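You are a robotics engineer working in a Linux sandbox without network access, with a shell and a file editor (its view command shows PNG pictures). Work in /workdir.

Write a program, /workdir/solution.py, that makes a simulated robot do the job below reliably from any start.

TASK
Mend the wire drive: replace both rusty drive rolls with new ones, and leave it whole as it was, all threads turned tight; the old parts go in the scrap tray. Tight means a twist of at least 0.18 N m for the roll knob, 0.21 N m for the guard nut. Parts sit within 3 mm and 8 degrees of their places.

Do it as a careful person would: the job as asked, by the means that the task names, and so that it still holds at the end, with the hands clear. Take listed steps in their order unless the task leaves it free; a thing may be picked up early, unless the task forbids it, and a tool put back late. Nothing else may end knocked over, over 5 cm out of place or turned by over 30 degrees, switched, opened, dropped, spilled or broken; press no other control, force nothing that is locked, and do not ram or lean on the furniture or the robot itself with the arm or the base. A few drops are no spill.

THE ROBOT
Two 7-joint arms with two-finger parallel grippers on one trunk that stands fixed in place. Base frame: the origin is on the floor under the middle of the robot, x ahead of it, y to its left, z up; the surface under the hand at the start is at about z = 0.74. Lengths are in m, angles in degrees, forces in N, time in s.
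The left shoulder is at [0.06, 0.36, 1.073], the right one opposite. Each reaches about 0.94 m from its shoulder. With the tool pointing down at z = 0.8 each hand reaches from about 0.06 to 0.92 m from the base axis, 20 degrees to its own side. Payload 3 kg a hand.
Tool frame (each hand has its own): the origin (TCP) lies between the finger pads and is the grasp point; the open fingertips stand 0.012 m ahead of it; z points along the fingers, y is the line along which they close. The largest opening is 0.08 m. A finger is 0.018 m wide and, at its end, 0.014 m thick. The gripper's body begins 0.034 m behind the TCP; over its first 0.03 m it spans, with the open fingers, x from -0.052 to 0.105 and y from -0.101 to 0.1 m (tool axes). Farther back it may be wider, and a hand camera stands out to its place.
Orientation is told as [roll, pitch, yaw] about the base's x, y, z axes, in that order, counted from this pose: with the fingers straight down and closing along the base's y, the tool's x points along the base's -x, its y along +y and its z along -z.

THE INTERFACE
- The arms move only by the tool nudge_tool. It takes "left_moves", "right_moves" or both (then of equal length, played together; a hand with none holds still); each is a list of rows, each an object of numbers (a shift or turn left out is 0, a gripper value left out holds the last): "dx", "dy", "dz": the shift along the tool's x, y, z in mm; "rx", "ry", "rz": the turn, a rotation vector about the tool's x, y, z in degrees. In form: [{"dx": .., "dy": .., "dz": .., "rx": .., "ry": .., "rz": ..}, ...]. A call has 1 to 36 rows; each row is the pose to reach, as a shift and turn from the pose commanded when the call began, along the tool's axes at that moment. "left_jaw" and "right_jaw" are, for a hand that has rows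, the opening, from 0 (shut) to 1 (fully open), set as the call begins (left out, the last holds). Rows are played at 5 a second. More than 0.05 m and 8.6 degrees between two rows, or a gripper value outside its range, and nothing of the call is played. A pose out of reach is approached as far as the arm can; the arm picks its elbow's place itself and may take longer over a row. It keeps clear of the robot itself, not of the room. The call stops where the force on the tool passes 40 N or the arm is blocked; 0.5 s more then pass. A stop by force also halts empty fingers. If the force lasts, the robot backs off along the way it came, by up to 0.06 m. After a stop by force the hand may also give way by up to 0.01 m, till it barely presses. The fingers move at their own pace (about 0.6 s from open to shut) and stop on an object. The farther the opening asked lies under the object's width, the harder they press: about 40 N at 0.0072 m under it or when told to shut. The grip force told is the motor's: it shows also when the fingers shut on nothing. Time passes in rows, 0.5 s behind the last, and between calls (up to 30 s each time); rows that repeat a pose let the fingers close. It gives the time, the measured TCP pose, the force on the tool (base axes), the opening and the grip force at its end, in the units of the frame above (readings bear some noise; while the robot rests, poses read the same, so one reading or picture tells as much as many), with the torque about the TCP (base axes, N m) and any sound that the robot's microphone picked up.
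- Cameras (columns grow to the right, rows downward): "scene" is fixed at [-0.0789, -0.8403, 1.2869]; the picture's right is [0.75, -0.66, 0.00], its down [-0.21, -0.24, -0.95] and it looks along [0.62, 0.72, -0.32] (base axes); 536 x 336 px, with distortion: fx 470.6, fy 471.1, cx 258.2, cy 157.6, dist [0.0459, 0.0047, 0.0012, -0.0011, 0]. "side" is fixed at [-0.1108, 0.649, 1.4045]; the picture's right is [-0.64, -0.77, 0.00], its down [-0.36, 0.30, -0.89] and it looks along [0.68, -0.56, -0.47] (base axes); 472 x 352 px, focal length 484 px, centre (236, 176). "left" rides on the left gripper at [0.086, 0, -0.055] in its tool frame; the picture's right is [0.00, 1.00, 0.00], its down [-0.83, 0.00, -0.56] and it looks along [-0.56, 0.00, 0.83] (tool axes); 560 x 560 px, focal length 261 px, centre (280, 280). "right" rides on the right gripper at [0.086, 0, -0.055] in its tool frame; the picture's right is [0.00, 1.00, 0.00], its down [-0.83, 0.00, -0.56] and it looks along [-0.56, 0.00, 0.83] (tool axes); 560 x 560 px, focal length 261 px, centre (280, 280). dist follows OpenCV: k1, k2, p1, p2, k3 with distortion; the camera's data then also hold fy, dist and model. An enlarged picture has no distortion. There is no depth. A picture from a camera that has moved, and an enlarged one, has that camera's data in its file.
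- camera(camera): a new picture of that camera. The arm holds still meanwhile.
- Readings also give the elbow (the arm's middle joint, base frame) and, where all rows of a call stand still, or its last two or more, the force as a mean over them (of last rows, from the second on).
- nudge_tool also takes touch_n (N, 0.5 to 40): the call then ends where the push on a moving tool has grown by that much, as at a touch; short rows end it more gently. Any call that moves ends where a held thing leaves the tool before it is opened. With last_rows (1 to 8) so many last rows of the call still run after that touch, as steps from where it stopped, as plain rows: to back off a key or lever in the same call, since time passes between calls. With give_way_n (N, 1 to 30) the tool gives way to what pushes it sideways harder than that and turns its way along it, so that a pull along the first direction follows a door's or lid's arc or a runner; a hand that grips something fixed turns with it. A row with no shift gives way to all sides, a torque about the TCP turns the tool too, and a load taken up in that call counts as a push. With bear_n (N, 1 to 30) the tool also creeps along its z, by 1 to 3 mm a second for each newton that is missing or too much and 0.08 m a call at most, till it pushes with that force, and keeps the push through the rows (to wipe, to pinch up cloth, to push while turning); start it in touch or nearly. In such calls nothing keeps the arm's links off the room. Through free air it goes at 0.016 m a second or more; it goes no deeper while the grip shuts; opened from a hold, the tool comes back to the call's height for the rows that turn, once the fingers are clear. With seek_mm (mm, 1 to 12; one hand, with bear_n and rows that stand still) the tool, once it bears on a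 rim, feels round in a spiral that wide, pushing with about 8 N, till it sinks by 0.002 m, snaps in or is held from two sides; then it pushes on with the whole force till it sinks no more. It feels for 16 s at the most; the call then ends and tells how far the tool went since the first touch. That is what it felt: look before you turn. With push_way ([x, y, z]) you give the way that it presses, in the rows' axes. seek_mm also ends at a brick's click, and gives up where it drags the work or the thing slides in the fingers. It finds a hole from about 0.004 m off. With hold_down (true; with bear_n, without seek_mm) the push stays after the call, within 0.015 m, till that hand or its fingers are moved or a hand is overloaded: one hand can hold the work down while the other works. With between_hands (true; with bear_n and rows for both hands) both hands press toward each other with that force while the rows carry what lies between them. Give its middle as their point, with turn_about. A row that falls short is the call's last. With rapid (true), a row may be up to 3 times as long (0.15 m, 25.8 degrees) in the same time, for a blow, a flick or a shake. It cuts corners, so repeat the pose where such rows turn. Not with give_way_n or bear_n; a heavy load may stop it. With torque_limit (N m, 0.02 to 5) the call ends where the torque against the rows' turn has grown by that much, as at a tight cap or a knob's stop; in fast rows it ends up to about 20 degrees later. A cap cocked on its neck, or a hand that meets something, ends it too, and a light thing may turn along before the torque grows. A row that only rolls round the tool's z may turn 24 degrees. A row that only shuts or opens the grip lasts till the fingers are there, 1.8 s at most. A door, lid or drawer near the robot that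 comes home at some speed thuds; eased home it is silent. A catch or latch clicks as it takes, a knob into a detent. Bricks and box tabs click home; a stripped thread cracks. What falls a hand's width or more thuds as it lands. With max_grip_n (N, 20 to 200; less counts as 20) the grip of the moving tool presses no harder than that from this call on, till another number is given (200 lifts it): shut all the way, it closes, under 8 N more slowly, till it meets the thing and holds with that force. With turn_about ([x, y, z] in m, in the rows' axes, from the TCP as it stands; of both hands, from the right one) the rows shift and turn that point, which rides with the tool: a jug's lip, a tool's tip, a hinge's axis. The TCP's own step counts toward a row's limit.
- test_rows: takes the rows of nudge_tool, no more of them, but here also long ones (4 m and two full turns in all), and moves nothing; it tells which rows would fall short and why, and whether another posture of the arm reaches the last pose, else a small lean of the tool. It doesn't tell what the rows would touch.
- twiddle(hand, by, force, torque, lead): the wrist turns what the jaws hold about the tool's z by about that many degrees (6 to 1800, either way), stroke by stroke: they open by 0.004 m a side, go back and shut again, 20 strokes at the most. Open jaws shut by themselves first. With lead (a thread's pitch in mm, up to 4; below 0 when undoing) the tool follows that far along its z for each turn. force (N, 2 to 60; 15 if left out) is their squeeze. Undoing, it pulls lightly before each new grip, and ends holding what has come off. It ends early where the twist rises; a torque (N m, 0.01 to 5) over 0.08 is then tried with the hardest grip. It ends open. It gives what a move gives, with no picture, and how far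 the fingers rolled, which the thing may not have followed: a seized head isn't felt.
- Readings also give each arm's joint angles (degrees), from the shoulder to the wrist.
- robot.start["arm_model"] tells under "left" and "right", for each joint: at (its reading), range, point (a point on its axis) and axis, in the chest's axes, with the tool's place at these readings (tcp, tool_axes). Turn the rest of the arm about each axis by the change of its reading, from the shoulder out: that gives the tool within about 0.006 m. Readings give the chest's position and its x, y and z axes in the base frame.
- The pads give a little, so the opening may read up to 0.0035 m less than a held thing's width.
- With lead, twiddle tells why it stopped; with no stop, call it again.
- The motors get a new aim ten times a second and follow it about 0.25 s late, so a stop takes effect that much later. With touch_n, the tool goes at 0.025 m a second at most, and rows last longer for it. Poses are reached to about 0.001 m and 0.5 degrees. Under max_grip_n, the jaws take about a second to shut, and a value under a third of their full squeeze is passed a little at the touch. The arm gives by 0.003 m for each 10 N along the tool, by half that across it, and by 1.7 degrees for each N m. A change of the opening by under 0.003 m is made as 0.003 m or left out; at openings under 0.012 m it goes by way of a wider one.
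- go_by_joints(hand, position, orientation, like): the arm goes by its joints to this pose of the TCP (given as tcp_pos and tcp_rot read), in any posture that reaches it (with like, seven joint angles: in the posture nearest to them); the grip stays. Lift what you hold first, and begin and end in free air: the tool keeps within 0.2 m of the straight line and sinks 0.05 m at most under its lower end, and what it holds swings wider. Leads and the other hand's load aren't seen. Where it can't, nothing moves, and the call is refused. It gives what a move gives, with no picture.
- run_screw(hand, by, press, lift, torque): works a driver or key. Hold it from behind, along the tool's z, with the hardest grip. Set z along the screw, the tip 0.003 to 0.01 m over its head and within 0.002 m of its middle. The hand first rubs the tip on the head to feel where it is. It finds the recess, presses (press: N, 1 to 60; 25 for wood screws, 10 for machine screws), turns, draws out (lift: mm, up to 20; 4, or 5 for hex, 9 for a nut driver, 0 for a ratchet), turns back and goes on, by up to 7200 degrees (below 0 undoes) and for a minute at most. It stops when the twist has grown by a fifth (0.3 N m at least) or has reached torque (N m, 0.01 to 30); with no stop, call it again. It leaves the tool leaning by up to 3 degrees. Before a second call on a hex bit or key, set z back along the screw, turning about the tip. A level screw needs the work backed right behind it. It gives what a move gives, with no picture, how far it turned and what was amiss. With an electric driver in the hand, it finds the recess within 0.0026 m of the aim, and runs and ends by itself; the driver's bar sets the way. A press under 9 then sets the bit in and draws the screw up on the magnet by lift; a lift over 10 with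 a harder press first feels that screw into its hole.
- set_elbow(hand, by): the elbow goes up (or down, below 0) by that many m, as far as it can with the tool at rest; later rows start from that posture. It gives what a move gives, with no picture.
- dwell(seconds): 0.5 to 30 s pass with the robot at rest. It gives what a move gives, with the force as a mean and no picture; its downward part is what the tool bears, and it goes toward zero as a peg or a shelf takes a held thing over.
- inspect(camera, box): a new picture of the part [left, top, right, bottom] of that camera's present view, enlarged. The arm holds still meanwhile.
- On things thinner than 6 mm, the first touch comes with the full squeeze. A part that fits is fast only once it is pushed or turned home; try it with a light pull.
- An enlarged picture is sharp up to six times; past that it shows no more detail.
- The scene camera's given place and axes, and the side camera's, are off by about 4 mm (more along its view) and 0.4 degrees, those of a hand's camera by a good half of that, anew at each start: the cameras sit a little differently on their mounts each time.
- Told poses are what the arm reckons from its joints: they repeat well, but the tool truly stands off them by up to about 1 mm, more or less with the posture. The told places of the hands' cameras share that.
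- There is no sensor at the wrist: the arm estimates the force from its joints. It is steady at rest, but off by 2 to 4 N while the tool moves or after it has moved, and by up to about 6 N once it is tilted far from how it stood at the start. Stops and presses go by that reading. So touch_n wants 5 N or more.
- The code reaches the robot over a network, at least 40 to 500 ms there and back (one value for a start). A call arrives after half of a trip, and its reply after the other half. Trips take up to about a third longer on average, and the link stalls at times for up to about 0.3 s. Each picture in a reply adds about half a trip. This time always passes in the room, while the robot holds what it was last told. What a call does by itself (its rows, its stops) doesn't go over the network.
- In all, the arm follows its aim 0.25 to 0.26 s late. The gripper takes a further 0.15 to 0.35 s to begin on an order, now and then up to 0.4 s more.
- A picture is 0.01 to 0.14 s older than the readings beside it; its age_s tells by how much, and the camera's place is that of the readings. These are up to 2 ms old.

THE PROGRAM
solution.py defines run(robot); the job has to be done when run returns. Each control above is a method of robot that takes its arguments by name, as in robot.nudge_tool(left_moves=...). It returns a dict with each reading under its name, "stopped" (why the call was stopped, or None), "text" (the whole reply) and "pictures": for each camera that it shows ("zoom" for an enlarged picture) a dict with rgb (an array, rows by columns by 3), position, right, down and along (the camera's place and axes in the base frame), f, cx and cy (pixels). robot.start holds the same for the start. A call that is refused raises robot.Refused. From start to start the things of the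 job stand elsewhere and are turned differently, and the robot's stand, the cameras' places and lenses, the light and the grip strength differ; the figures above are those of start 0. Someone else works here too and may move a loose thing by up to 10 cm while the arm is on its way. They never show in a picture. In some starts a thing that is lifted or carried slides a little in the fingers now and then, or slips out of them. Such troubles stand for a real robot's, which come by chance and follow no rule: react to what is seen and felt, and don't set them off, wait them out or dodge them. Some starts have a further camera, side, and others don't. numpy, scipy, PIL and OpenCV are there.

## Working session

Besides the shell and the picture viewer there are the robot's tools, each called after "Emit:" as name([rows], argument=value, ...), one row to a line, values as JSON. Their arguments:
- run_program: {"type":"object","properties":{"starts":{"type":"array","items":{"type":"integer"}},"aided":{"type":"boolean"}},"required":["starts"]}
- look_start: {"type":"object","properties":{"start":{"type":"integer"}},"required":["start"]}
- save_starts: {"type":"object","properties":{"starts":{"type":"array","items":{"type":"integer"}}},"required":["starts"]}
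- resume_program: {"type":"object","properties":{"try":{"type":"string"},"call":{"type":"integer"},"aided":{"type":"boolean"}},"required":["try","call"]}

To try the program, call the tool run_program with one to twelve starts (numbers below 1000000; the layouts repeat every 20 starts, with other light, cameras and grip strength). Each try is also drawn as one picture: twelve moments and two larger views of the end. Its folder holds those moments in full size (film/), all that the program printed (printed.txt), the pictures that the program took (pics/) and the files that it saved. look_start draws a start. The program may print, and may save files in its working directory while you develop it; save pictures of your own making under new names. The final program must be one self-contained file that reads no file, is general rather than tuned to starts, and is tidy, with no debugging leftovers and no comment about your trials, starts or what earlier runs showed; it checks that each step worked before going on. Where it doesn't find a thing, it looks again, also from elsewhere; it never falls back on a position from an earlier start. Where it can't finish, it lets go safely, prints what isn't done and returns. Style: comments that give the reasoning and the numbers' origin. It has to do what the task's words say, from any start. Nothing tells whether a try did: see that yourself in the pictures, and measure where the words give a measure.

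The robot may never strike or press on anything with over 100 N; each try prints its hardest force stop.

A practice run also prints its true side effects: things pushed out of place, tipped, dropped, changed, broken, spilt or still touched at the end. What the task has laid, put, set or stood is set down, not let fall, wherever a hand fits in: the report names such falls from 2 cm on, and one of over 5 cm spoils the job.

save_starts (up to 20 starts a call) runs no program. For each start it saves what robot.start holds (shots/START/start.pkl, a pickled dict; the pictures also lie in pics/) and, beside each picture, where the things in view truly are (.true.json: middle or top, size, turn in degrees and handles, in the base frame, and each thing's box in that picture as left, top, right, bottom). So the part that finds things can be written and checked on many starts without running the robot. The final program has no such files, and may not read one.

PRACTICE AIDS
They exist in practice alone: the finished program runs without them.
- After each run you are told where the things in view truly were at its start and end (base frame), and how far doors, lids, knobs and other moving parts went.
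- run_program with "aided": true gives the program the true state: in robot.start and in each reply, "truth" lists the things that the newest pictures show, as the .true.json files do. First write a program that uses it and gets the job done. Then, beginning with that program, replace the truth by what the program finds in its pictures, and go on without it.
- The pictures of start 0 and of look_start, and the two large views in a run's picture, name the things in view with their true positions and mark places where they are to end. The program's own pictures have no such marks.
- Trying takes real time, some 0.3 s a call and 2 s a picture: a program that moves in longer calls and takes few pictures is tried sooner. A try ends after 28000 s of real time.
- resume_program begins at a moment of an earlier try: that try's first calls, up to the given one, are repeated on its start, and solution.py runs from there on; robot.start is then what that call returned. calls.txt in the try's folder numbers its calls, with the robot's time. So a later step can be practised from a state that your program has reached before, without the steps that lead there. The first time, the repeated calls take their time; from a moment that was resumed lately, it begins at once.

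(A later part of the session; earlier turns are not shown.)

```bash
cd /workdir && wc -l main.py && sed -n 1,420p main.py
```

```text
1509 main.py
"""Mend the wire drive: swap both rusty drive rolls for new ones.

The leaflet builds the drive as rolls, roll knobs, guard, guard nut. The program undoes
that from the top, lays the old rolls in the scrap tray and builds it up again in the
leaflet's order. The hands point straight down, so a pose is a point and a yaw; they lean
only to fetch a part that has fallen or been moved, and to turn it right side up again.
Lengths are in m and angles in degrees. The parts' sizes were measured in enlarged
pictures of the hand cameras; all places come from the pictures of the present run.
"""
from dataclasses import dataclass, field
from typing import Callable

import cv2
import numpy as np
from scipy.ndimage import map_coordinates
from scipy.optimize import minimize
from scipy.spatial.transform import Rotation

# Heights: the bench is given, the rest is the drive's build.
BENCH = 0.740
TRAY_FLOOR = BENCH + 0.004
TRAY_RIM = BENCH + 0.030
DECK = BENCH + 0.050          # top of the drive's housing; the guard stands on it
ROLL_SEAT = DECK + 0.006      # shoulder of a shaft
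POST_TOP = DECK + 0.056       # tip of the guard's stud
HEADROOM = 0.018              # between a carried part and the post, the tallest thing here
TRAVEL = POST_TOP + HEADROOM + 0.036    # TCP height on the way; the guard hangs 36 mm under it
HOVER = 0.100                 # TCP over a part's top for a close look; open fingers clear all

SHAFT_OFFSET = 0.039          # each shaft from the post, along the guard
# The bare drive as boxes from the post: along the guard, toward the front, and their tops.
DRIVE = [((-0.118, 0.118), (-0.081, 0.044), BENCH + 0.004),     # foot
         ((-0.102, 0.102), (-0.081, 0.044), DECK),              # housing
         ((0.015, 0.065), (-0.150, -0.080), DECK),              # motor
         ((-0.072, 0.072), (-0.071, -0.050), DECK + 0.007),     # idlers' arms
         ((-0.054, 0.054), (-0.076, -0.046), DECK + 0.024),     # idlers
         ((0.088, 0.124), (-0.031, -0.014), DECK + 0.023),      # wire guides
         ((-0.124, -0.088), (-0.031, -0.014), DECK + 0.023),
         ((0.033, 0.045), (-0.006, 0.006), DECK + 0.029),       # shafts
         ((-0.045, -0.033), (-0.006, 0.006), DECK + 0.029),
         ((-0.006, 0.006), (-0.006, 0.006), POST_TOP)]          # post
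TRAY_SIZE = (0.135, 0.115)

# A hand that points down ends 0.80 m from its shoulder (arm model); stay short of that.
REACH = 0.793
EASY_REACH = 0.770            # leaves the elbow bent enough for fine work
LEANING_REACH = 0.620         # leaves a hand free to lean any way
FULL_OPENING = 0.08

THREAD_TURNS = 6.0            # of knobs and nut alike, from catching to sitting
GRIP = 40                     # N; the pads then slip before a thread takes harm
TRIES = 4
UPRIGHT = (0.0, 0.0)          # roll and pitch of a hand that points straight down


class Unfinished(Exception):
    """A step failed and has no way left to succeed."""


class Blocked(Unfinished):
    """A hand met something, or fell short, in a move that should have been free."""


class Dropped(Unfinished):
    """The held part has left the fingers."""


# ---------------------------------------------------------------- geometry

def unit(angle):
    return np.array([np.cos(np.radians(angle)), np.sin(np.radians(angle))])


def turned(points, angle):
    """2D points (rows) turned about the origin."""
    c, s = unit(angle)
    return np.asarray(points, float) @ np.array([[c, s], [-s, c]])


def nearest_turn(angle, period, to=0.0):
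    """The angle that equals `angle` modulo `period` and lies nearest to `to`."""
    return to + (angle - to + period / 2) % period - period / 2


def distance(a, b):
    return float(np.linalg.norm(np.subtract(a, b)))


def at(xy, z):
    return np.array([xy[0], xy[1], z], float)


def block(x, y, z, step=0.008):
    """Points on the faces of a box that is given as three pairs of bounds."""
    ticks = [np.linspace(a, b, int(abs(b - a) / step) + 2) for a, b in (x, y, z)]
    points = np.stack(np.meshgrid(*ticks), axis=-1).reshape(-1, 3)
    return points[((points == points.min(0)) | (points == points.max(0))).any(1)]


def drum(radius, *heights):
    """Points on circles round the z axis."""
    return np.array([at(radius * unit(angle), z) for angle in range(0, 360, 15) for z in heights])


def about_z(angle):
    return Rotation.from_euler("z", angle, degrees=True).as_matrix()


X, Y, Z = np.eye(3)
FINGERS_DOWN = np.diag([-1.0, 1.0, -1.0])


def tool_axes(rpy):
    return Rotation.from_euler("xyz", rpy, degrees=True).as_matrix() @ FINGERS_DOWN


def angle_between(axes, other):
    return float(np.degrees(Rotation.from_matrix(axes.T @ other).magnitude()))


def tool_angles(axes, yaw):
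    """Roll, pitch and yaw of the tool's axes, with the yaw counted on from the given one."""
    angles = Rotation.from_matrix(axes @ FINGERS_DOWN).as_euler("xyz", degrees=True)
    return np.array([angles[0], angles[1], nearest_turn(angles[2], 360, yaw)])


# ---------------------------------------------------------------- pictures

def colour_mask(rgb, hue, spread, saturation, value=30):
    """Pixels within `spread` of a hue (OpenCV's 0..180). Hue holds from light to light."""
    h, s, v = cv2.split(cv2.cvtColor(rgb, cv2.COLOR_RGB2HSV).astype(int))
    return (np.abs((h - hue + 90) % 180 - 90) <= spread) & (s >= saturation) & (v >= value)


def red(rgb):
    return colour_mask(rgb, 1, 6, 115)


def yellow(rgb):
    return colour_mask(rgb, 24, 7, 130, 60)


def blue(rgb):
    return colour_mask(rgb, 112, 12, 60, 70)


def rust(rgb):
    return colour_mask(rgb, 13, 6, 80, 20)


def green(rgb):
    return colour_mask(rgb, 63, 20, 40, 25)


def black(rgb):
    """Grey pixels that are clearly darker than the bench in the same picture."""
    bench = green(rgb)
    level = np.median(rgb[..., 1][bench]) if bench.any() else 110
    return (rgb.max(2) < 0.8 * level) & (np.ptp(rgb, axis=2) < 8 + 0.1 * rgb.max(2)) & rgb.any(2)


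class Plan:
    """A picture redrawn on a level plane: rows run along x, columns along y."""

    def __init__(self, picture, middle, z, half, step):
        n = int(round(half / step))
        self.corner = np.asarray(middle, float) - n * step
        self.step, self.z, self.lens = step, z, picture["position"]
        ticks = np.arange(2 * n + 1) * step
        x, y = np.meshgrid(self.corner[0] + ticks, self.corner[1] + ticks, indexing="ij")
        self.columns, self.rows = project(picture, np.dstack([x, y, np.full_like(x, z)]))
        # Smooth away the grain, and whatever is finer than the plan's cells.
        pixels_a_cell = step * picture["f"] / distance(picture["position"], at(middle, z))
        source = cv2.GaussianBlur(picture["rgb"], (0, 0), max(0.5, 0.5 * pixels_a_cell))
        self.rgb = cv2.remap(source, self.columns.astype(np.float32) - 0.5,
                             self.rows.astype(np.float32) - 0.5, cv2.INTER_LINEAR)

    def sample(self, layer, points):
        cells = ((np.asarray(points) - self.corner) / self.step).astype(np.float32)
        return cv2.remap(layer.astype(np.float32), cells[..., 1].copy(), cells[..., 0].copy(),
                         cv2.INTER_LINEAR, borderMode=cv2.BORDER_REPLICATE)

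    def blobs(self, mask, height):
        """(middle, length, width, direction of the length) of each patch's tightest box.

        The things' tops lie in the plane and their sides reach `height` under it. A side that
        faces the camera draws its edge toward the camera's foot, which is undone here.
        """
        mask = cv2.morphologyEx(mask.astype(np.uint8), cv2.MORPH_CLOSE, np.ones((3, 3)))
        mask = cv2.morphologyEx(mask, cv2.MORPH_OPEN, np.ones((2, 2)))
        foot, stretch = self.lens[:2], 1 + height / (self.lens[2] - self.z)
        for outline in cv2.findContours(mask, cv2.RETR_EXTERNAL, cv2.CHAIN_APPROX_SIMPLE)[0]:
            middle, size, angle = cv2.minAreaRect(outline[:, 0, ::-1].astype(np.float32))
            middle = turned(self.corner + np.array(middle) * self.step - foot, -angle)
            half = (np.array(size) + 1) * self.step / 2
            low, high = middle - half, middle + half
            low, high = np.maximum(low, low * stretch), np.minimum(high, high * stretch)
            a, b = high - low
            yield foot + turned((low + high) / 2, angle), max(a, b), min(a, b), angle if a >= b else angle + 90

    def share_around(self, mask, middle, radius):
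        ring = middle + radius * unit(np.arange(0, 360, 10)).T
        return float(self.sample(mask, ring[None]).mean())


def project(picture, points):
    rays = np.asarray(points, float) - picture["position"]
    depth = np.maximum(rays @ picture["along"], 1e-3)
    return (picture["cx"] + picture["f"] * (rays @ picture["right"]) / depth,
            picture["cy"] + picture["f"] * (rays @ picture["down"]) / depth)


def fit_circle(picture, guess, z, radius, weights, search):
    """Middle of a circle within `search` of the guess, or None.

    `weights` mix red, green and blue into a shade that rises outward across the circle.
    """
    plan = Plan(picture, guess, z, radius + search + 0.003, 0.0002)
    shade = cv2.GaussianBlur(plan.rgb.astype(np.float32) @ np.float32(weights), (0, 0), 1.0)

    # Coarse: the middle at which most gradients along the circle point outward. Their size is
    # capped at a few times the grain's, or a bright edge near by would outweigh a dim bore.
    slopes = np.array(np.gradient(shade))
    size = np.hypot(*slopes)
    slopes /= size + 3 * np.median(size) + 1e-3
    r = radius / plan.step
    i, j = np.mgrid[-int(r) - 4:int(r) + 5, -int(r) - 4:int(r) + 5]
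    length = np.maximum(np.hypot(i, j), 1)
    band = np.exp(-0.5 * ((length - r) / 1.5) ** 2) / length
    score = sum(cv2.filter2D(slope, -1, (band * outward).astype(np.float32))
                for slope, outward in zip(slopes, (i, j)))
    cells = np.moveaxis(np.indices(score.shape), 0, -1) * plan.step + plan.corner
    score[np.linalg.norm(cells - guess, axis=2) > search] = -np.inf
    middle = cells[np.unravel_index(score.argmax(), score.shape)]

    # Fine: the steepest point on each of 60 spokes, and a circle through those that agree.
    spokes = unit(np.arange(0, 360, 6)).T
    radii = radius + np.linspace(-0.0012, 0.0012, 49)
    profiles = plan.sample(shade, middle + spokes[:, None] * radii[None, :, None])
    edge = radii[np.gradient(cv2.blur(profiles, (5, 1)), axis=1).argmax(1)]
    inner, outer = profiles[:, :8].mean(1), profiles[:, -8:].mean(1)
    clear = outer - inner > 1.5 + 0.05 * np.abs(outer)
    design = np.column_stack([spokes, np.ones(len(spokes))])
    good = clear
    for tolerance in (0.0006, 0.0004, 0.0003):
        if good.mean() < 0.55:
            return None
        fit = np.linalg.lstsq(design[good], edge[good], rcond=None)[0]
        good = clear & (np.abs(design @ fit - edge) < tolerance)
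    if good.mean() < 0.55 or abs(fit[2] - radius) > 0.0004 + 0.03 * radius:
        return None
    return middle + fit[:2]


def square_direction(picture, middle, z):
    """Direction (modulo 90) of the sides of a roll's 12.8 mm square hole."""
    plan = Plan(picture, middle, z, 0.012, 0.0001)
    shade = plan.rgb.astype(np.float32).sum(2)
    along = np.linspace(-0.0055, 0.0055, 23)

    def side(depth, angle):
        line = np.column_stack([np.full_like(along, depth), along])
        return plan.sample(shade, np.array([middle + turned(line, angle + k) for k in range(0, 360, 90)]))

    angles = np.arange(0, 90, 0.5)
    contrast = np.array([(side(0.0067, a) - side(0.0061, a)).mean() for a in angles])
    # The peak is flat-topped; its middle is the mean direction of its upper part.
    weight = np.maximum(contrast - 0.7 * contrast.max(), 0)
    x, y = unit(4 * angles) @ weight
    return float(np.degrees(np.arctan2(y, x)) / 4)


def guard_direction(picture, middle, z):
    """Direction (modulo 180) of the guard's length: the main axis of its yellow patch."""
    plan = Plan(picture, middle, z, 0.1, 0.0005)
    # The opening drops the brass wire guides, which are thin, if they touch the patch.
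    mask = cv2.morphologyEx(yellow(plan.rgb).astype(np.uint8), cv2.MORPH_OPEN, np.ones((5, 5)))
    outlines = cv2.findContours(mask, cv2.RETR_EXTERNAL, cv2.CHAIN_APPROX_SIMPLE)[0]
    if not outlines:
        return None
    m = cv2.moments(cv2.convexHull(max(outlines, key=cv2.contourArea)))
    if m["m00"] * plan.step ** 2 < 0.8 * GUARD.length * GUARD.width:
        return None
    return float(np.degrees(np.arctan2(2 * m["mu11"], m["mu02"] - m["mu20"])) / 2)


# ---------------------------------------------------------------- parts

@dataclass(frozen=True, eq=False)
class Kind:
    name: str
    width: float                # across the fingers
    length: float
    height: float
    grip: float                 # TCP over the part's top; the fingertips stay 3 mm over its rest
    colour: Callable
    sides: float                # how far down its sides that colour shows
    pieces: tuple               # convex pieces, as points round the middle of its widest section
    mark: float = 0.0           # radius of the circle on its top that gives its middle
    shade: tuple = ()           # colour mix that rises outward across that circle
    pitch: float = 0.0          # of its thread: M6 and M8
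    tight: float = 0.0          # N m, from the task

    @property
    def solid(self):
        return np.vstack(self.pieces)

    @property
    def crown(self):
        """Its top over that middle."""
        return self.solid[:, 2].max()


BRIGHTNESS, REDNESS, UNBLUE = (1 / 3, 1 / 3, 1 / 3), (1, 0, 0), (1, 0, -1)
# Nut and knob are a head on a narrower hub, the guard is a shallow lid on two end walls,
# and a roll is the same on both faces.
NUT_PIECES = drum(0.016, -0.0065, 0.0065), drum(0.0085, -0.0135, 0.0)
KNOB_PIECES = drum(0.013, -0.006, 0.006), drum(0.0095, -0.010, 0.0)
GUARD_PIECES = tuple(block(x, (-0.0275, 0.0275), (low, 0.022)) for x, low in
                     (((-0.078, 0.078), 0.004), ((-0.078, -0.072), -0.022), ((0.072, 0.078), -0.022)))
ROLL_PIECES = (drum(0.020, -0.007, 0.007),)
NUT = Kind("guard nut", 0.032, 0.032, 0.020, -0.003, red, 0.006, NUT_PIECES, 0.0043, BRIGHTNESS, 0.00125, 0.21)
KNOB = Kind("roll knob", 0.026, 0.026, 0.016, 0.0, black, 0.012, KNOB_PIECES, 0.0033, BRIGHTNESS, 0.001, 0.18)
GUARD = Kind("guard", 0.055, 0.156, 0.044, -0.008, yellow, 0.044, GUARD_PIECES, 0.0047, REDNESS)
NEW_ROLL = Kind("new roll", 0.040, 0.040, 0.014, 0.001, blue, 0.0, ROLL_PIECES, 0.018, UNBLUE)
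OLD_ROLL = Kind("rusty roll", 0.040, 0.040, 0.014, 0.001, rust, 0.014, ROLL_PIECES)


@dataclass(eq=False)
class Part:
    kind: Kind
    xy: np.ndarray
    foot: float = BENCH
    direction: float = 0.0      # of the guard's length, or of a roll's square hole
    loose: bool = True          # is neither on the drive nor scrapped
    lost: bool = False          # has to be looked at before it is taken: xy is only a hint
    fresh_grips: int = 0
    failed_grips: list = field(default_factory=list)

    @property
    def top(self):
        return self.foot + self.kind.height

    @property
    def pose(self):
        return at(self.xy, self.top - self.kind.crown), about_z(self.direction)


@dataclass
class Grip:
    """How a part sits in the hand."""
    width: float                # between the pads
    points: np.ndarray          # the part's solid in the tool's axes
    lean: tuple = UPRIGHT       # of the hand when it sets the part down

    @classmethod
    def from_above(cls, kind):
        return cls(kind.width, (kind.solid - (kind.crown + kind.grip) * Z) @ FINGERS_DOWN)


def spot_parts(picture, kind, middle, half, foot=BENCH, ground=green):
    """Rough middles of the things of a kind that lie on `ground` at height `foot`."""
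    plan = Plan(picture, middle, foot + kind.height, half, 0.001)
    around = ground(plan.rgb) if ground else None
    return [xy for xy, length, width, _ in plan.blobs(kind.colour(plan.rgb), kind.sides)
            if 0.75 * kind.length < length < kind.length + 0.012 and 0.7 * kind.width < width < kind.width + 0.007
            and (around is None or plan.share_around(around, xy, length / 2 + 0.012) > 0.3)]


def spot_trays(picture, middle, half):
    """(middle, direction of the length) of each red patch that has the tray's size."""
    plan = Plan(picture, middle, TRAY_RIM, half, 0.001)
    return [(xy, direction) for xy, length, width, direction in plan.blobs(red(plan.rgb), TRAY_RIM - BENCH)
            if abs(length - TRAY_SIZE[0]) < 0.015 and abs(width - TRAY_SIZE[1]) < 0.015]


# ---------------------------------------------------------------- fallen parts

def outline(picture, pieces, middle, axes):
    """The pixels that convex pieces cover in a picture."""
    canvas = np.zeros(picture["rgb"].shape[:2], np.uint8)
    for piece in pieces:
        pixels = 16 * (np.column_stack(project(picture, middle + piece @ axes.T)) - 0.5)
        cv2.fillConvexPoly(canvas, cv2.convexHull(np.clip(pixels, -3e4, 3e4).astype(np.int32)), 1, shift=4)
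    return canvas


def coloured_outline(picture, kind, middle, axes):
    """Bare steel mirrors the bench, so of a new roll only the near face's blue ring counts."""
    if kind is not NEW_ROLL:
        return outline(picture, kind.pieces, middle, axes)
    face = kind.pieces[0][::2] * (0.9, 0.9, -np.sign((picture["position"] - middle) @ axes[:, 2]))
    return outline(picture, [face], middle, axes)


def fit_pose(pictures, kind, xy, half, twins):
    """The middle and axes at which a part's outline best covers its colour, or None."""
    views = []
    for picture in pictures:    # at half size, which is still finer than 1 mm a pixel
        view = {**picture, "rgb": cv2.resize(picture["rgb"], None, fx=0.5, fy=0.5, interpolation=cv2.INTER_AREA),
                **{key: picture[key] / 2 for key in ("f", "cx", "cy")}}
        mask = cv2.morphologyEx(kind.colour(view["rgb"]).astype(np.uint8), cv2.MORPH_CLOSE, np.ones((3, 3)))
        for twin in twins:
            mask[outline(view, [1.15 * kind.solid], *twin.pose) > 0] = 0
        cv2.drawContours(mask, cv2.findContours(mask, cv2.RETR_EXTERNAL, cv2.CHAIN_APPROX_SIMPLE)[0], -1, 1, -1)
        views.append((view, mask))

    # Roughly: the point whose lines of sight all meet a patch of the part's size.
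    ticks = np.linspace(-half, half, 51)
    grid = np.stack(np.meshgrid(xy[0] + ticks, xy[1] + ticks, np.arange(BENCH + 0.006, TRAVEL - 0.03, 0.003)), -1)
    votes = 0
    for view, mask in views:
        size = kind.width * view["f"] / distance(view["position"], at(xy, BENCH))
        near, wide = (cv2.GaussianBlur(mask.astype(np.float32), (0, 0), size * k) for k in (0.3, 1.0))
        votes = votes + map_coordinates(near - wide, project(view, grid)[::-1], order=1)
    start = grid.reshape(-1, 3)[votes.argmax()]

    def cost(middle, axes):
        """Covered pixels of other colours less those of its own; a view that is hidden counts 0."""
        covers = [(coloured_outline(view, kind, middle, axes), mask) for view, mask in views]
```

```bash
cd /workdir && sed -n 420,900p main.py
```

```text
        covers = [(coloured_outline(view, kind, middle, axes), mask) for view, mask in views]
        misses = [cv2.countNonZero(cover) - 2 * cv2.countNonZero(cover & mask) for cover, mask in covers]
        return sum(min(miss, 0.1 * miss) for miss in misses)

    def refine(middle, axes):
        def pose(step):     # a unit is 4 mm or 14 degrees
            return middle + 0.004 * step[:3], Rotation.from_rotvec(0.25 * step[3:]).as_matrix() @ axes
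        simplex = np.vstack([np.zeros(6), np.eye(6)])
        best = minimize(lambda step: cost(*pose(step)), simplex[0], method="Nelder-Mead",
                        options={"initial_simplex": simplex, "xatol": 0.03, "fatol": 2, "maxfev": 400})
        return best.fun, pose(best.x)

    # Refine the best of many attitudes, then the winner's look-alikes a quarter turn apart.
    attitudes = sorted(Rotation.random(400, 0).as_matrix(), key=lambda axes: cost(start, axes))
    middle, axes = min((refine(start, axes) for axes in attitudes[:5]), key=lambda fit: fit[0])[1]
    quarters = Rotation.from_rotvec(np.outer(np.arange(4) * np.pi / 2, X)).as_matrix()
    middle, axes = min((refine(middle, axes @ turn) for turn in quarters), key=lambda fit: fit[0])[1]

    # It is the part if, in two views at least, outline and colour agree as to their area.
    matches = []
    for view, mask in views:
        cover = coloured_outline(view, kind, middle, axes)
        close = mask & cv2.dilate(cover, np.ones((15, 15)))
        matches.append((cover & mask).sum() / max((cover | close).sum(), 1))
    print("fit", kind.name, np.round(middle * 1000, 1), np.round(axes[:, 2], 2), np.round(matches, 2))
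    if sorted(matches)[-2] < 0.75:
        return None

    # A round part that lies flat has much the same outline either way up, for the head hides
    # the hub. But the dark mouth of the bore lies higher over the head's middle with the hub up.
    def bore_shade(z):
        return sum(sum(cv2.mean(view["rgb"], outline(view, [drum(kind.mark, z)], middle, axes))) for view, _ in views)
    if kind is not GUARD and axes[2, 2] < -0.7:
        axes = axes @ quarters[2]
    if kind.pitch and axes[2, 2] > 0.7 and bore_shade(kind.height - kind.crown) < bore_shade(kind.crown):
        axes = axes @ quarters[2]
    return middle, axes


def hand_points(width, opening):
    """The gripper in its own axes, with all the room that the fingers sweep as they shut."""
    pieces = [block((-0.022, 0.022), (-0.102, 0.102), (-0.070, -0.034)),          # body
              block((-0.053, 0.110), (-0.020, 0.020), (-0.080, -0.046)),          # camera, and the box opposite
              block((-0.055, 0.055), (-0.055, 0.055), (-0.260, -0.080), 0.02)]    # wrist
    for side in (1, -1):        # a fingertip, and where the finger flares out
        pieces += [block((-0.009, 0.009), (side * width / 2, side * (opening / 2 + 0.016)), (-0.016, 0.012), 0.005),
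                   block((-0.011, 0.011), (side * width / 2, side * (opening / 2 + 0.027)), (-0.034, -0.016))]
    return np.vstack(pieces)


OPEN_HAND = hand_points(FULL_OPENING, FULL_OPENING)


def ways_to_grip(kind):
    """(width, TCP, tool's axes, depth given away) of every grip, in the part's own axes.

    A round part is taken across any diameter. The guard is taken across an end wall, either
    way, by a hand that leans outward from it, or from above by the middle of its lid.
    """
    def sweep(width, point, closing, toward, angles):
        for cos, sin in unit(angles).T:
            wrist = cos * np.cross(toward, closing) + sin * toward
            for back in (0.002, 0.006, 0.010):
                yield width, point + back * wrist, np.column_stack([np.cross(wrist, closing), closing, -wrist]), back

    if kind is not GUARD:
        for angle in range(0, 360, 15):
            yield from sweep(kind.width, np.zeros(3), at(unit(angle), 0), Z, np.arange(0, 360, 5))
        return
    for sign in (1, -1):
        yield from sweep(kind.width, 0.010 * Z, sign * Y, Z, np.array([90]))
        for end in (X, -X):
            for width, closing in ((kind.width, Y), (kind.height, Z)):
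                yield from sweep(width, 0.072 * end, sign * closing, end, np.arange(0, 181, 5))


def best_rest(kind, points, tool):
    """(merit, pitch) of the best way to set down a part that is held as `points`.

    The hand can turn it about the closing line only, and near the bench through some 80
    degrees. So a part that is upside down goes on its rim, the guard on its end, and gets
    upright with the next grip. A round part tips over by itself for the last 10 or 20 degrees.
    """
    hand = block((-0.009, 0.009), (0, 0), (0, 0.012), 1), block((-0.053, 0.110), (0, 0), (-0.046, -0.046), 1)
    hand = np.vstack(hand)
    halfway = X if kind is GUARD else np.cross(tool[:, 1], Z)
    rests = [(3, Z), (2, halfway), (2, -halfway), (3 if kind in (NEW_ROLL, OLD_ROLL) else 1, -Z), (1, Y), (1, -Y)]
    best = (-np.inf, 0.0)
    for worth, up in rests[:6 if kind is GUARD else 4]:
        x, y, z = up @ tool
        level = np.degrees(np.arctan2(x, -z))
        for slack in (0,) if kind is GUARD else (0, 10) if worth == 2 else (0, 10, 20):
            pitch = np.sign(level) * max(abs(level) - slack, 0)
            cos, sin = unit(pitch)
            lowest_hand, lowest_part = ((p[:, 0] * sin - p[:, 2] * cos).min() for p in (hand, points))
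            if abs(y) < 0.01 and abs(pitch) < 66 and lowest_hand > lowest_part + 0.0015:
                best = max(best, (100 * worth - 0.3 * slack - 0.05 * abs(pitch), pitch))
    return best


# ---------------------------------------------------------------- one arm

class Arm:
    def __init__(self, robot, side):
        self.robot, self.side = robot, side
        self.sign = 1 if side == "left" else -1
        self.reply = robot.start
        self.yaw, self.lean = self.reply[side + "_tcp_rot"][2], UPRIGHT
        # Rows count from the commanded pose, which is not told; aim and axes keep track of it.
        self.aim, self.axes = self.position, self.measured_axes
        # The last joint's range, less what the shoulder's swing takes of it over the bench.
        self.yaws = sorted((-195 * self.sign, 65 * self.sign))
        self.camera_shift = None
        self.held, self.grip = None, None
        self.shoulder = np.array([0.06, 0.36 * self.sign, 1.073])

    def read(self, name):
        return self.reply[f"{self.side}_{name}"]

    @property
    def position(self):
        return np.array(self.read("tcp_pos"), float)

    @property
    def measured_axes(self):
        return tool_axes(self.read("tcp_rot"))

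    @property
    def measured_yaw(self):
        return nearest_turn(self.read("tcp_rot")[2], 360, self.yaw)

    def stretch(self, xy):
        return np.linalg.norm(xy - self.shoulder[:2], axis=-1)

    def within_reach(self, xy, reach):
        """The point nearest to xy that is at most `reach` from the shoulder."""
        return self.shoulder[:2] + (xy - self.shoulder[:2]) * min(1, reach / self.stretch(xy))

    def reaches(self, point, axes):
        """By the arm model the wrist lies 207 mm behind the TCP and 88 mm off the tool's axis,
        and gets 719 mm from the shoulder; 15 mm of that are kept in hand."""
        x, y, z = (point - 0.207 * axes[:, 2] - self.shoulder) @ axes
        return np.hypot(np.hypot(x, y) - 0.088, z) < 0.704

    def hang(self, lean):
        """How far the hand and what it holds reach under the TCP at this lean."""
        points = np.vstack([OPEN_HAND] + ([self.grip.points] if self.held else []))
        return -(points @ tool_axes((*lean, 0))[2]).min()

    def trim(self, share=1.0):
        """Take a share of the gap between measured and commanded pose as a standing error."""
        self.aim = self.aim + share * (self.position - self.aim)
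        gap = Rotation.from_matrix(self.axes.T @ self.measured_axes).as_rotvec()
        self.axes = self.axes @ Rotation.from_rotvec(share * gap).as_matrix()

    def play(self, poses, opening=None, **options):
        """Run through (point, angles) poses in one call; gives why it stopped, or None."""
        rows = []
        for point, angles in poses:
            shift = 1000 * self.axes.T @ (point - self.aim)
            turn = Rotation.from_matrix(self.axes.T @ tool_axes(angles)).as_rotvec(degrees=True)
            rows.append(dict(zip(("dx", "dy", "dz", "rx", "ry", "rz"), map(float, (*shift, *turn)))))
        options[self.side + "_moves"] = rows
        if opening is not None:
            options[self.side + "_jaw"] = float(np.clip(opening / FULL_OPENING, 0, 1))
        start = self.aim
        self.reply = self.robot.nudge_tool(**options)
        self.aim, angles = poses[-1]
        self.axes, self.yaw = tool_axes(angles), angles[2]
        stopped = self.reply["stopped"]
        if stopped and "row's line" in stopped and distance(start, self.aim) > 0:
            way = (self.aim - start) / distance(start, self.aim)
            self.aim = start + way * (way @ (self.position - start))
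        elif stopped or "bear_n" in options or distance(self.position, self.aim) > 0.012:
            self.trim()
            self.yaw = self.measured_yaw
        if self.held and opening is None and not self.grips(self.grip.width):
            raise Dropped(f"the {self.held.kind.name} slipped out of the {self.side} hand")
        return stopped

    def stay(self, count):
        return [(self.aim, (*self.lean, self.yaw))] * count

    def line(self, point, yaw=None, step=0.04, turn_step=8.0):
        """Poses from the commanded one to the goal, inside a row's limits of 0.05 m and 8.6."""
        start = tool_angles(self.axes, self.yaw)
        turn = (*self.lean, self.yaw if yaw is None else yaw) - start
        count = int(np.ceil(max(distance(point, self.aim) / step, np.abs(turn).sum() / turn_step, 1)))
        return [(self.aim + (point - self.aim) * k / count, start + turn * k / count) for k in range(1, count + 1)]

    def move(self, point, yaw=None, opening=None, step=0.04, lean=None):
        """A straight move through free air; it must arrive."""
        yaw = self.yaw if yaw is None else yaw
        self.lean = self.lean if lean is None else tuple(lean)
        goal = tool_axes((*self.lean, yaw))
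        for _ in range(TRIES):
            poses = self.line(point, yaw, step)
            poses.append(poses[-1])     # lets the arm come to rest
            # 20 rows keep a call's turn under 180 degrees, where it would be ambiguous.
            stopped = any(self.play(poses[first:first + 20], opening) for first in range(0, len(poses), 20))
            if distance(self.position, point) < 0.003 and angle_between(self.measured_axes, goal) < 2:
                self.trim(0.5)
                return
            self.trim()
            self.yaw = self.measured_yaw
            if stopped or np.linalg.norm(self.read("wrist_force")) > 12:    # twice the reading's error
                break
        raise Blocked(f"the {self.side} hand can't get to {np.round(point, 3)}")

    def travel(self, xy, z, yaw=None, opening=None, lean=UPRIGHT, over=POST_TOP):
        """Up, across and down, over everything on the bench."""
        if distance(xy, self.aim[:2]) > 0.015 or yaw not in (None, self.yaw) or lean != self.lean:
            height = max(TRAVEL, over + HEADROOM + max(self.hang(lean), self.hang(self.lean)))
            if self.aim[2] < height - 0.001:
                self.move(at(self.aim, height))
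            self.move(at(xy, max(z, height)), yaw, opening, lean=lean)
            if z >= height:
                return
        self.move(at(xy, z), yaw, opening)

    def rise(self, over):
        """Straight up till the hand clears that height, and upright there."""
        self.move(at(self.aim, max(self.aim[2], over + HEADROOM + self.hang(self.lean))), step=0.02)
        if self.lean != UPRIGHT and not self.held:
            self.move(self.aim, lean=UPRIGHT)

    def settle(self, point):
        """Joint friction leaves the hand up to 1 mm off; the bores allow little more."""
        for _ in range(3):
            if distance(self.position[:2], point[:2]) < 0.0004:
                return
            self.trim(0.8)
            self.play(self.line(point))

    def feel(self, goal, force=8):
        """Straight to the goal or to a touch; tells whether it touched. Under 5 N is noise.

        A stop comes 0.25 s late, so the last 16 mm, where the touch is due, go in 2 mm rows.
        """
        length = max(distance(goal, self.aim), 1e-6)
        rough = max(length - 0.016, 0)
        steps = [*np.linspace(0, rough, min(int(np.ceil(rough / 0.004)), 26) + 1)[1:],
                 *np.linspace(rough, length, int((length - rough) / 0.002) + 2)[1:]]
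        poses = [(self.aim + (goal - self.aim) * step / length, (*self.lean, self.yaw)) for step in steps]
        return bool(self.play(poses, touch_n=force))

    def lower(self, z, force=8):
        return self.feel(at(self.aim, z), force)

    def shut(self):
        self.play(self.stay(2), 0.0, max_grip_n=GRIP)

    def open(self, opening):
        self.held = None
        self.play(self.stay(2), opening)

    def grips(self, width):
        """The pads give, so the opening may read 3.5 mm under the part's width."""
        return -0.004 < self.read("opening") - width < 0.003

    def take(self, part, grip=None):
        self.held, self.grip = part, grip or Grip.from_above(part.kind)
        part.loose, part.lost = True, grip is not None

    def lens(self, position, axes):
        """Place and axes of the hand's camera with the tool at this pose."""
        start = self.robot.start
        first = start["pictures"][self.side]
        turn = axes @ tool_axes(start[self.side + "_tcp_rot"]).T
        lens = {axis: turn @ first[axis] for axis in ("right", "down", "along")}
        lens["position"] = position + turn @ np.subtract(first["position"], start[self.side + "_tcp_pos"])
        return lens

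    def look(self, point=None, half=None):
        """The whole picture, or the part that shows `half` to each side of a point."""
        if point is None:
            picture = dict(self.robot.camera(camera=self.side)["pictures"][self.side])
        else:
            view = {**self.robot.start["pictures"][self.side], **self.lens(self.position, self.measured_axes)}
            size = view["rgb"].shape[0]
            # Enlarging more than six times shows nothing new.
            reach = int(np.clip(1.2 * half * view["f"] / distance(view["position"], point), size / 12, size / 2))
            u, v = (int(middle) for middle in np.clip(project(view, point), reach, size - reach))
            box = [u - reach, v - reach, u + reach, v + reach]
            picture = dict(self.robot.inspect(camera=self.side, box=box)["pictures"]["zoom"])
        if self.camera_shift is not None:
            shift = self.camera_shift
            picture["position"] = picture["position"] + at(turned(shift[:2], self.measured_yaw), shift[2])
        return picture

    def look_at_held(self):
        """A picture of the held part, placed as if the TCP stood at the origin with yaw 0."""
        picture = {**self.look(self.position, 0.028), **self.lens(np.zeros(3), tool_axes((0, 0, 0)))}
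        picture["position"] = picture["position"] + self.camera_shift
        return picture


# ---------------------------------------------------------------- room on the bench

class Ground:
    """How high things stand on the bench, in cells of 2 mm around the robot's front."""

    MIDDLE, HALF, STEP = (0.6, 0.0), 0.7, 0.002

    def __init__(self, pictures):
        plans = [Plan(picture, self.MIDDLE, BENCH, self.HALF, self.STEP) for picture in pictures]
        self.corner = plans[0].corner
        # What no picture shows as bench counts as tall; specks under 10 mm are scratches.
        bench = np.any([green(plan.rgb) for plan in plans], axis=0).astype(np.uint8)
        bench = cv2.morphologyEx(bench, cv2.MORPH_CLOSE, np.ones((5, 5)))
        self.tops = np.where(bench, BENCH, TRAVEL).astype(np.float32)

    def paint(self, tops, middle, direction, points, top):
        """Draw in the outline of points that are given from a middle and a direction."""
        cells = (middle + turned(np.asarray(points)[:, :2], direction) - self.corner) / self.STEP
        cv2.fillConvexPoly(tops, cv2.convexHull(np.round(cells)[:, ::-1].astype(np.int32)), top)

    def paint_box(self, tops, middle, direction, length, width, top):
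        corners = [(a * length / 2, b * width / 2) for a in (1, -1) for b in (1, -1)]
        self.paint(tops, middle, direction, corners, top)

    def clearance(self, tops):
        """A function that tells how far a set of points stays, sideways, from all that is as high."""
        levels = np.unique(tops)
        layers = [(tops < level).astype(np.uint8) for level in (*levels, np.inf)]
        gaps = np.array([cv2.distanceTransform(free, cv2.DIST_L2, 5) - cv2.distanceTransform(1 - free, cv2.DIST_L2, 5)
                         for free in layers])

        def room(points):
            cells = np.clip(np.round((points[..., :2] - self.corner) / self.STEP).astype(int), 0, len(tops) - 1)
            layer = np.searchsorted(levels, points[..., 2] - 0.0005)
            return self.STEP * np.clip(gaps[layer, cells[..., 0], cells[..., 1]].min(-1), -100, 100)
        return room


# ---------------------------------------------------------------- the job

@dataclass(eq=False)
class Stud:
    """The post or a shaft, with the arm that works there and the nut or knob that is on it."""
    name: str
    xy: np.ndarray
    seat: float                 # foot of the nut or knob when it is tight
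    arm: Arm
    fastener: Part


class Job:
    def __init__(self, robot):
        self.robot = robot
        self.arms = [Arm(robot, "left"), Arm(robot, "right")]
        self.active = None
        self.parts = []
        self.ground = None
        self.gripped_turn = 0.0     # the held part's direction, from the hand's yaw

    # ------------------------------------------------------------ finding things

    def survey(self):
        """Find the drive, the tray and the new rolls from above; look from more places if need be."""
        pictures, nuts, trays, rolls = [], [], [], []
        for x, y in ((0.54, 0.18), (0.44, 0.32), (0.66, 0.30)):
            for arm in sorted(self.arms, key=lambda arm: -arm.sign * arm.aim[1]):
                arm.move(np.array([x, y * arm.sign, BENCH + 0.36]), 0.0, FULL_OPENING)
            for arm in self.arms:
                picture = arm.look()
                pictures.append(picture)
                area = picture["position"][:2] + (0.2, 0), 0.45
                nuts += spot_parts(picture, NUT, *area, DECK + GUARD.height, yellow)
                trays += [(distance(xy, area[0]), xy, direction) for xy, direction in spot_trays(picture, *area)]
                for xy in spot_parts(picture, NEW_ROLL, *area):
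                    if all(distance(xy, other) > 0.025 for other in rolls):
                        rolls.append(xy)
            if nuts and trays and len(rolls) >= 2:
                break
        else:
            raise Unfinished("the drive, the scrap tray and two new rolls were not all seen")

        self.tray, self.tray_direction = min(trays, key=lambda tray: tray[0])[1:]
        post = min(nuts, key=lambda xy: xy[0])      # a leaflet's drawing would lie behind the drive
        self.new_rolls = [Part(NEW_ROLL, xy) for xy in sorted(rolls, key=lambda xy: distance(xy, post))[:2]]
        self.parts += self.new_rolls
        self.ground = Ground(pictures)
        # Known things are rubbed out, with the strip that they hide, and drawn in when needed.
        for roll in self.new_rolls:
            self.ground.paint_box(self.ground.tops, roll.xy, 0, 0.066, 0.066, BENCH)
        self.ground.paint_box(self.ground.tops, self.tray, self.tray_direction, *np.add(TRAY_SIZE, 0.05), BENCH)
        self.plan_work(post)
        self.ground.paint(self.ground.tops, self.post.xy, self.along, block((-0.16, 0.16), (-0.15, 0.065), (0, 0)), BENCH)

    def plan_work(self, post):
        """Measure the drive from close by and share the work between the arms."""
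        arm = self.nearest_arm(post)
        nut = Part(NUT, post, DECK + GUARD.height, loose=False)
        self.along = 90.0
        for _ in range(2):      # the second look is along the guard, where no side of it shows
            yaw = self.cross_yaw(arm)
            if not self.measure(arm, nut, yaw):
                raise Unfinished("the guard nut was not seen from close by")
            along = guard_direction(arm.look(at(nut.xy, nut.foot), 0.09), nut.xy, nut.foot)
            if along is None:
                raise Unfinished("the guard was not seen from close by")
            self.along = nearest_turn(along, 180, 90)
            if abs(self.cross_yaw(arm) - yaw) < 8:
                break
        self.post = Stud("post", nut.xy, nut.foot, arm, nut)
        self.guard = Part(GUARD, nut.xy, DECK, self.along, loose=False)

        self.shafts, self.old_rolls = [], []
        for name, sign in (("left shaft", 1), ("right shaft", -1)):
            xy = nut.xy + sign * SHAFT_OFFSET * unit(self.along)
            knob = Part(KNOB, xy, ROLL_SEAT + OLD_ROLL.height, loose=False)
            self.shafts.append(Stud(name, xy, knob.foot, self.nearest_arm(xy), knob))
            self.old_rolls.append(Part(OLD_ROLL, xy, ROLL_SEAT, loose=False))
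        self.parts += [nut, self.guard, *self.old_rolls, *(shaft.fastener for shaft in self.shafts)]

    def nearest_arm(self, xy):
        return min(self.arms, key=lambda arm: arm.stretch(xy))

    def arm_for(self, source, goal):
        """The arm that brings a thing to the goal: if possible one that reaches the source too."""
        able = [arm for arm in self.arms if arm.stretch(source) < REACH and arm.stretch(goal) < EASY_REACH]
        return min(able or self.arms, key=lambda arm: arm.stretch(goal))

    def cross_yaw(self, arm):
        """The yaw at which the fingers close across the drive, clear of the post."""
        return nearest_turn(self.along, 180, -90 * arm.sign)

    def use(self, arm):
        """Give the bench to one arm; the other waits out at its own side."""
        if self.active is not arm:
            for other in self.arms:
                if other is not arm:
                    self.rest(other)
            self.active = arm

    def rest(self, arm):
        arm.rise(TRAVEL + 0.02)
        arm.move(np.array([0.45, 0.45 * arm.sign, BENCH + 0.33]), 0.0)

    def sight(self, arm, part, yaw, hover=HOVER):
        """Hover over where a part should be; its middle and the picture, or None."""
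        kind = part.kind
        self.use(arm)
        arm.travel(part.xy, part.top + hover, yaw, FULL_OPENING if kind is GUARD else kind.width + 0.016)
        picture = arm.look(at(part.xy, part.top), 0.09 if kind is GUARD else 0.042)
        if kind.mark:
            xy = fit_circle(picture, part.xy, part.top, kind.mark, kind.shade, 0.018)
        else:
            found = spot_parts(picture, kind, part.xy, 0.045, part.foot, None)
            xy = min(found, key=lambda xy: distance(xy, part.xy), default=None)
        return None if xy is None else (xy, picture)

    def measure(self, arm, part, yaw):
        """Update a part's place from a close look; tells whether it was there."""
        if arm.camera_shift is None and part.kind.mark and not self.calibrate(arm, part, yaw):
            return False
        seen = self.sight(arm, part, yaw)
        if seen is None:
            return False
        part.xy, picture = seen
        if part.kind is NEW_ROLL:
            part.direction = square_direction(picture, part.xy, part.top)
        elif part.kind is GUARD:
            direction = guard_direction(picture, part.xy, part.top)
            if direction is None:
                return False
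            part.direction = nearest_turn(direction, 180, part.direction)
        return True

    def calibrate(self, arm, part, yaw):
        """The camera sits a few mm off its told place. The level part of that error turns with
        the hand while the part doesn't, and the upright part shows more in a flatter view;
        so looks at one part under three yaws and from two heights give all three numbers."""
        middle = np.clip(yaw, arm.yaws[0] + 85, arm.yaws[1] - 85)
        equations, places = [], []
        for view, hover in ((middle - 85, HOVER), (middle + 85, HOVER), (yaw, HOVER), (yaw, 0.035)):
            seen = self.sight(arm, part, view, hover)
            if seen is None:
                return False
            part.xy, lens = seen[0], seen[1]["position"]
```

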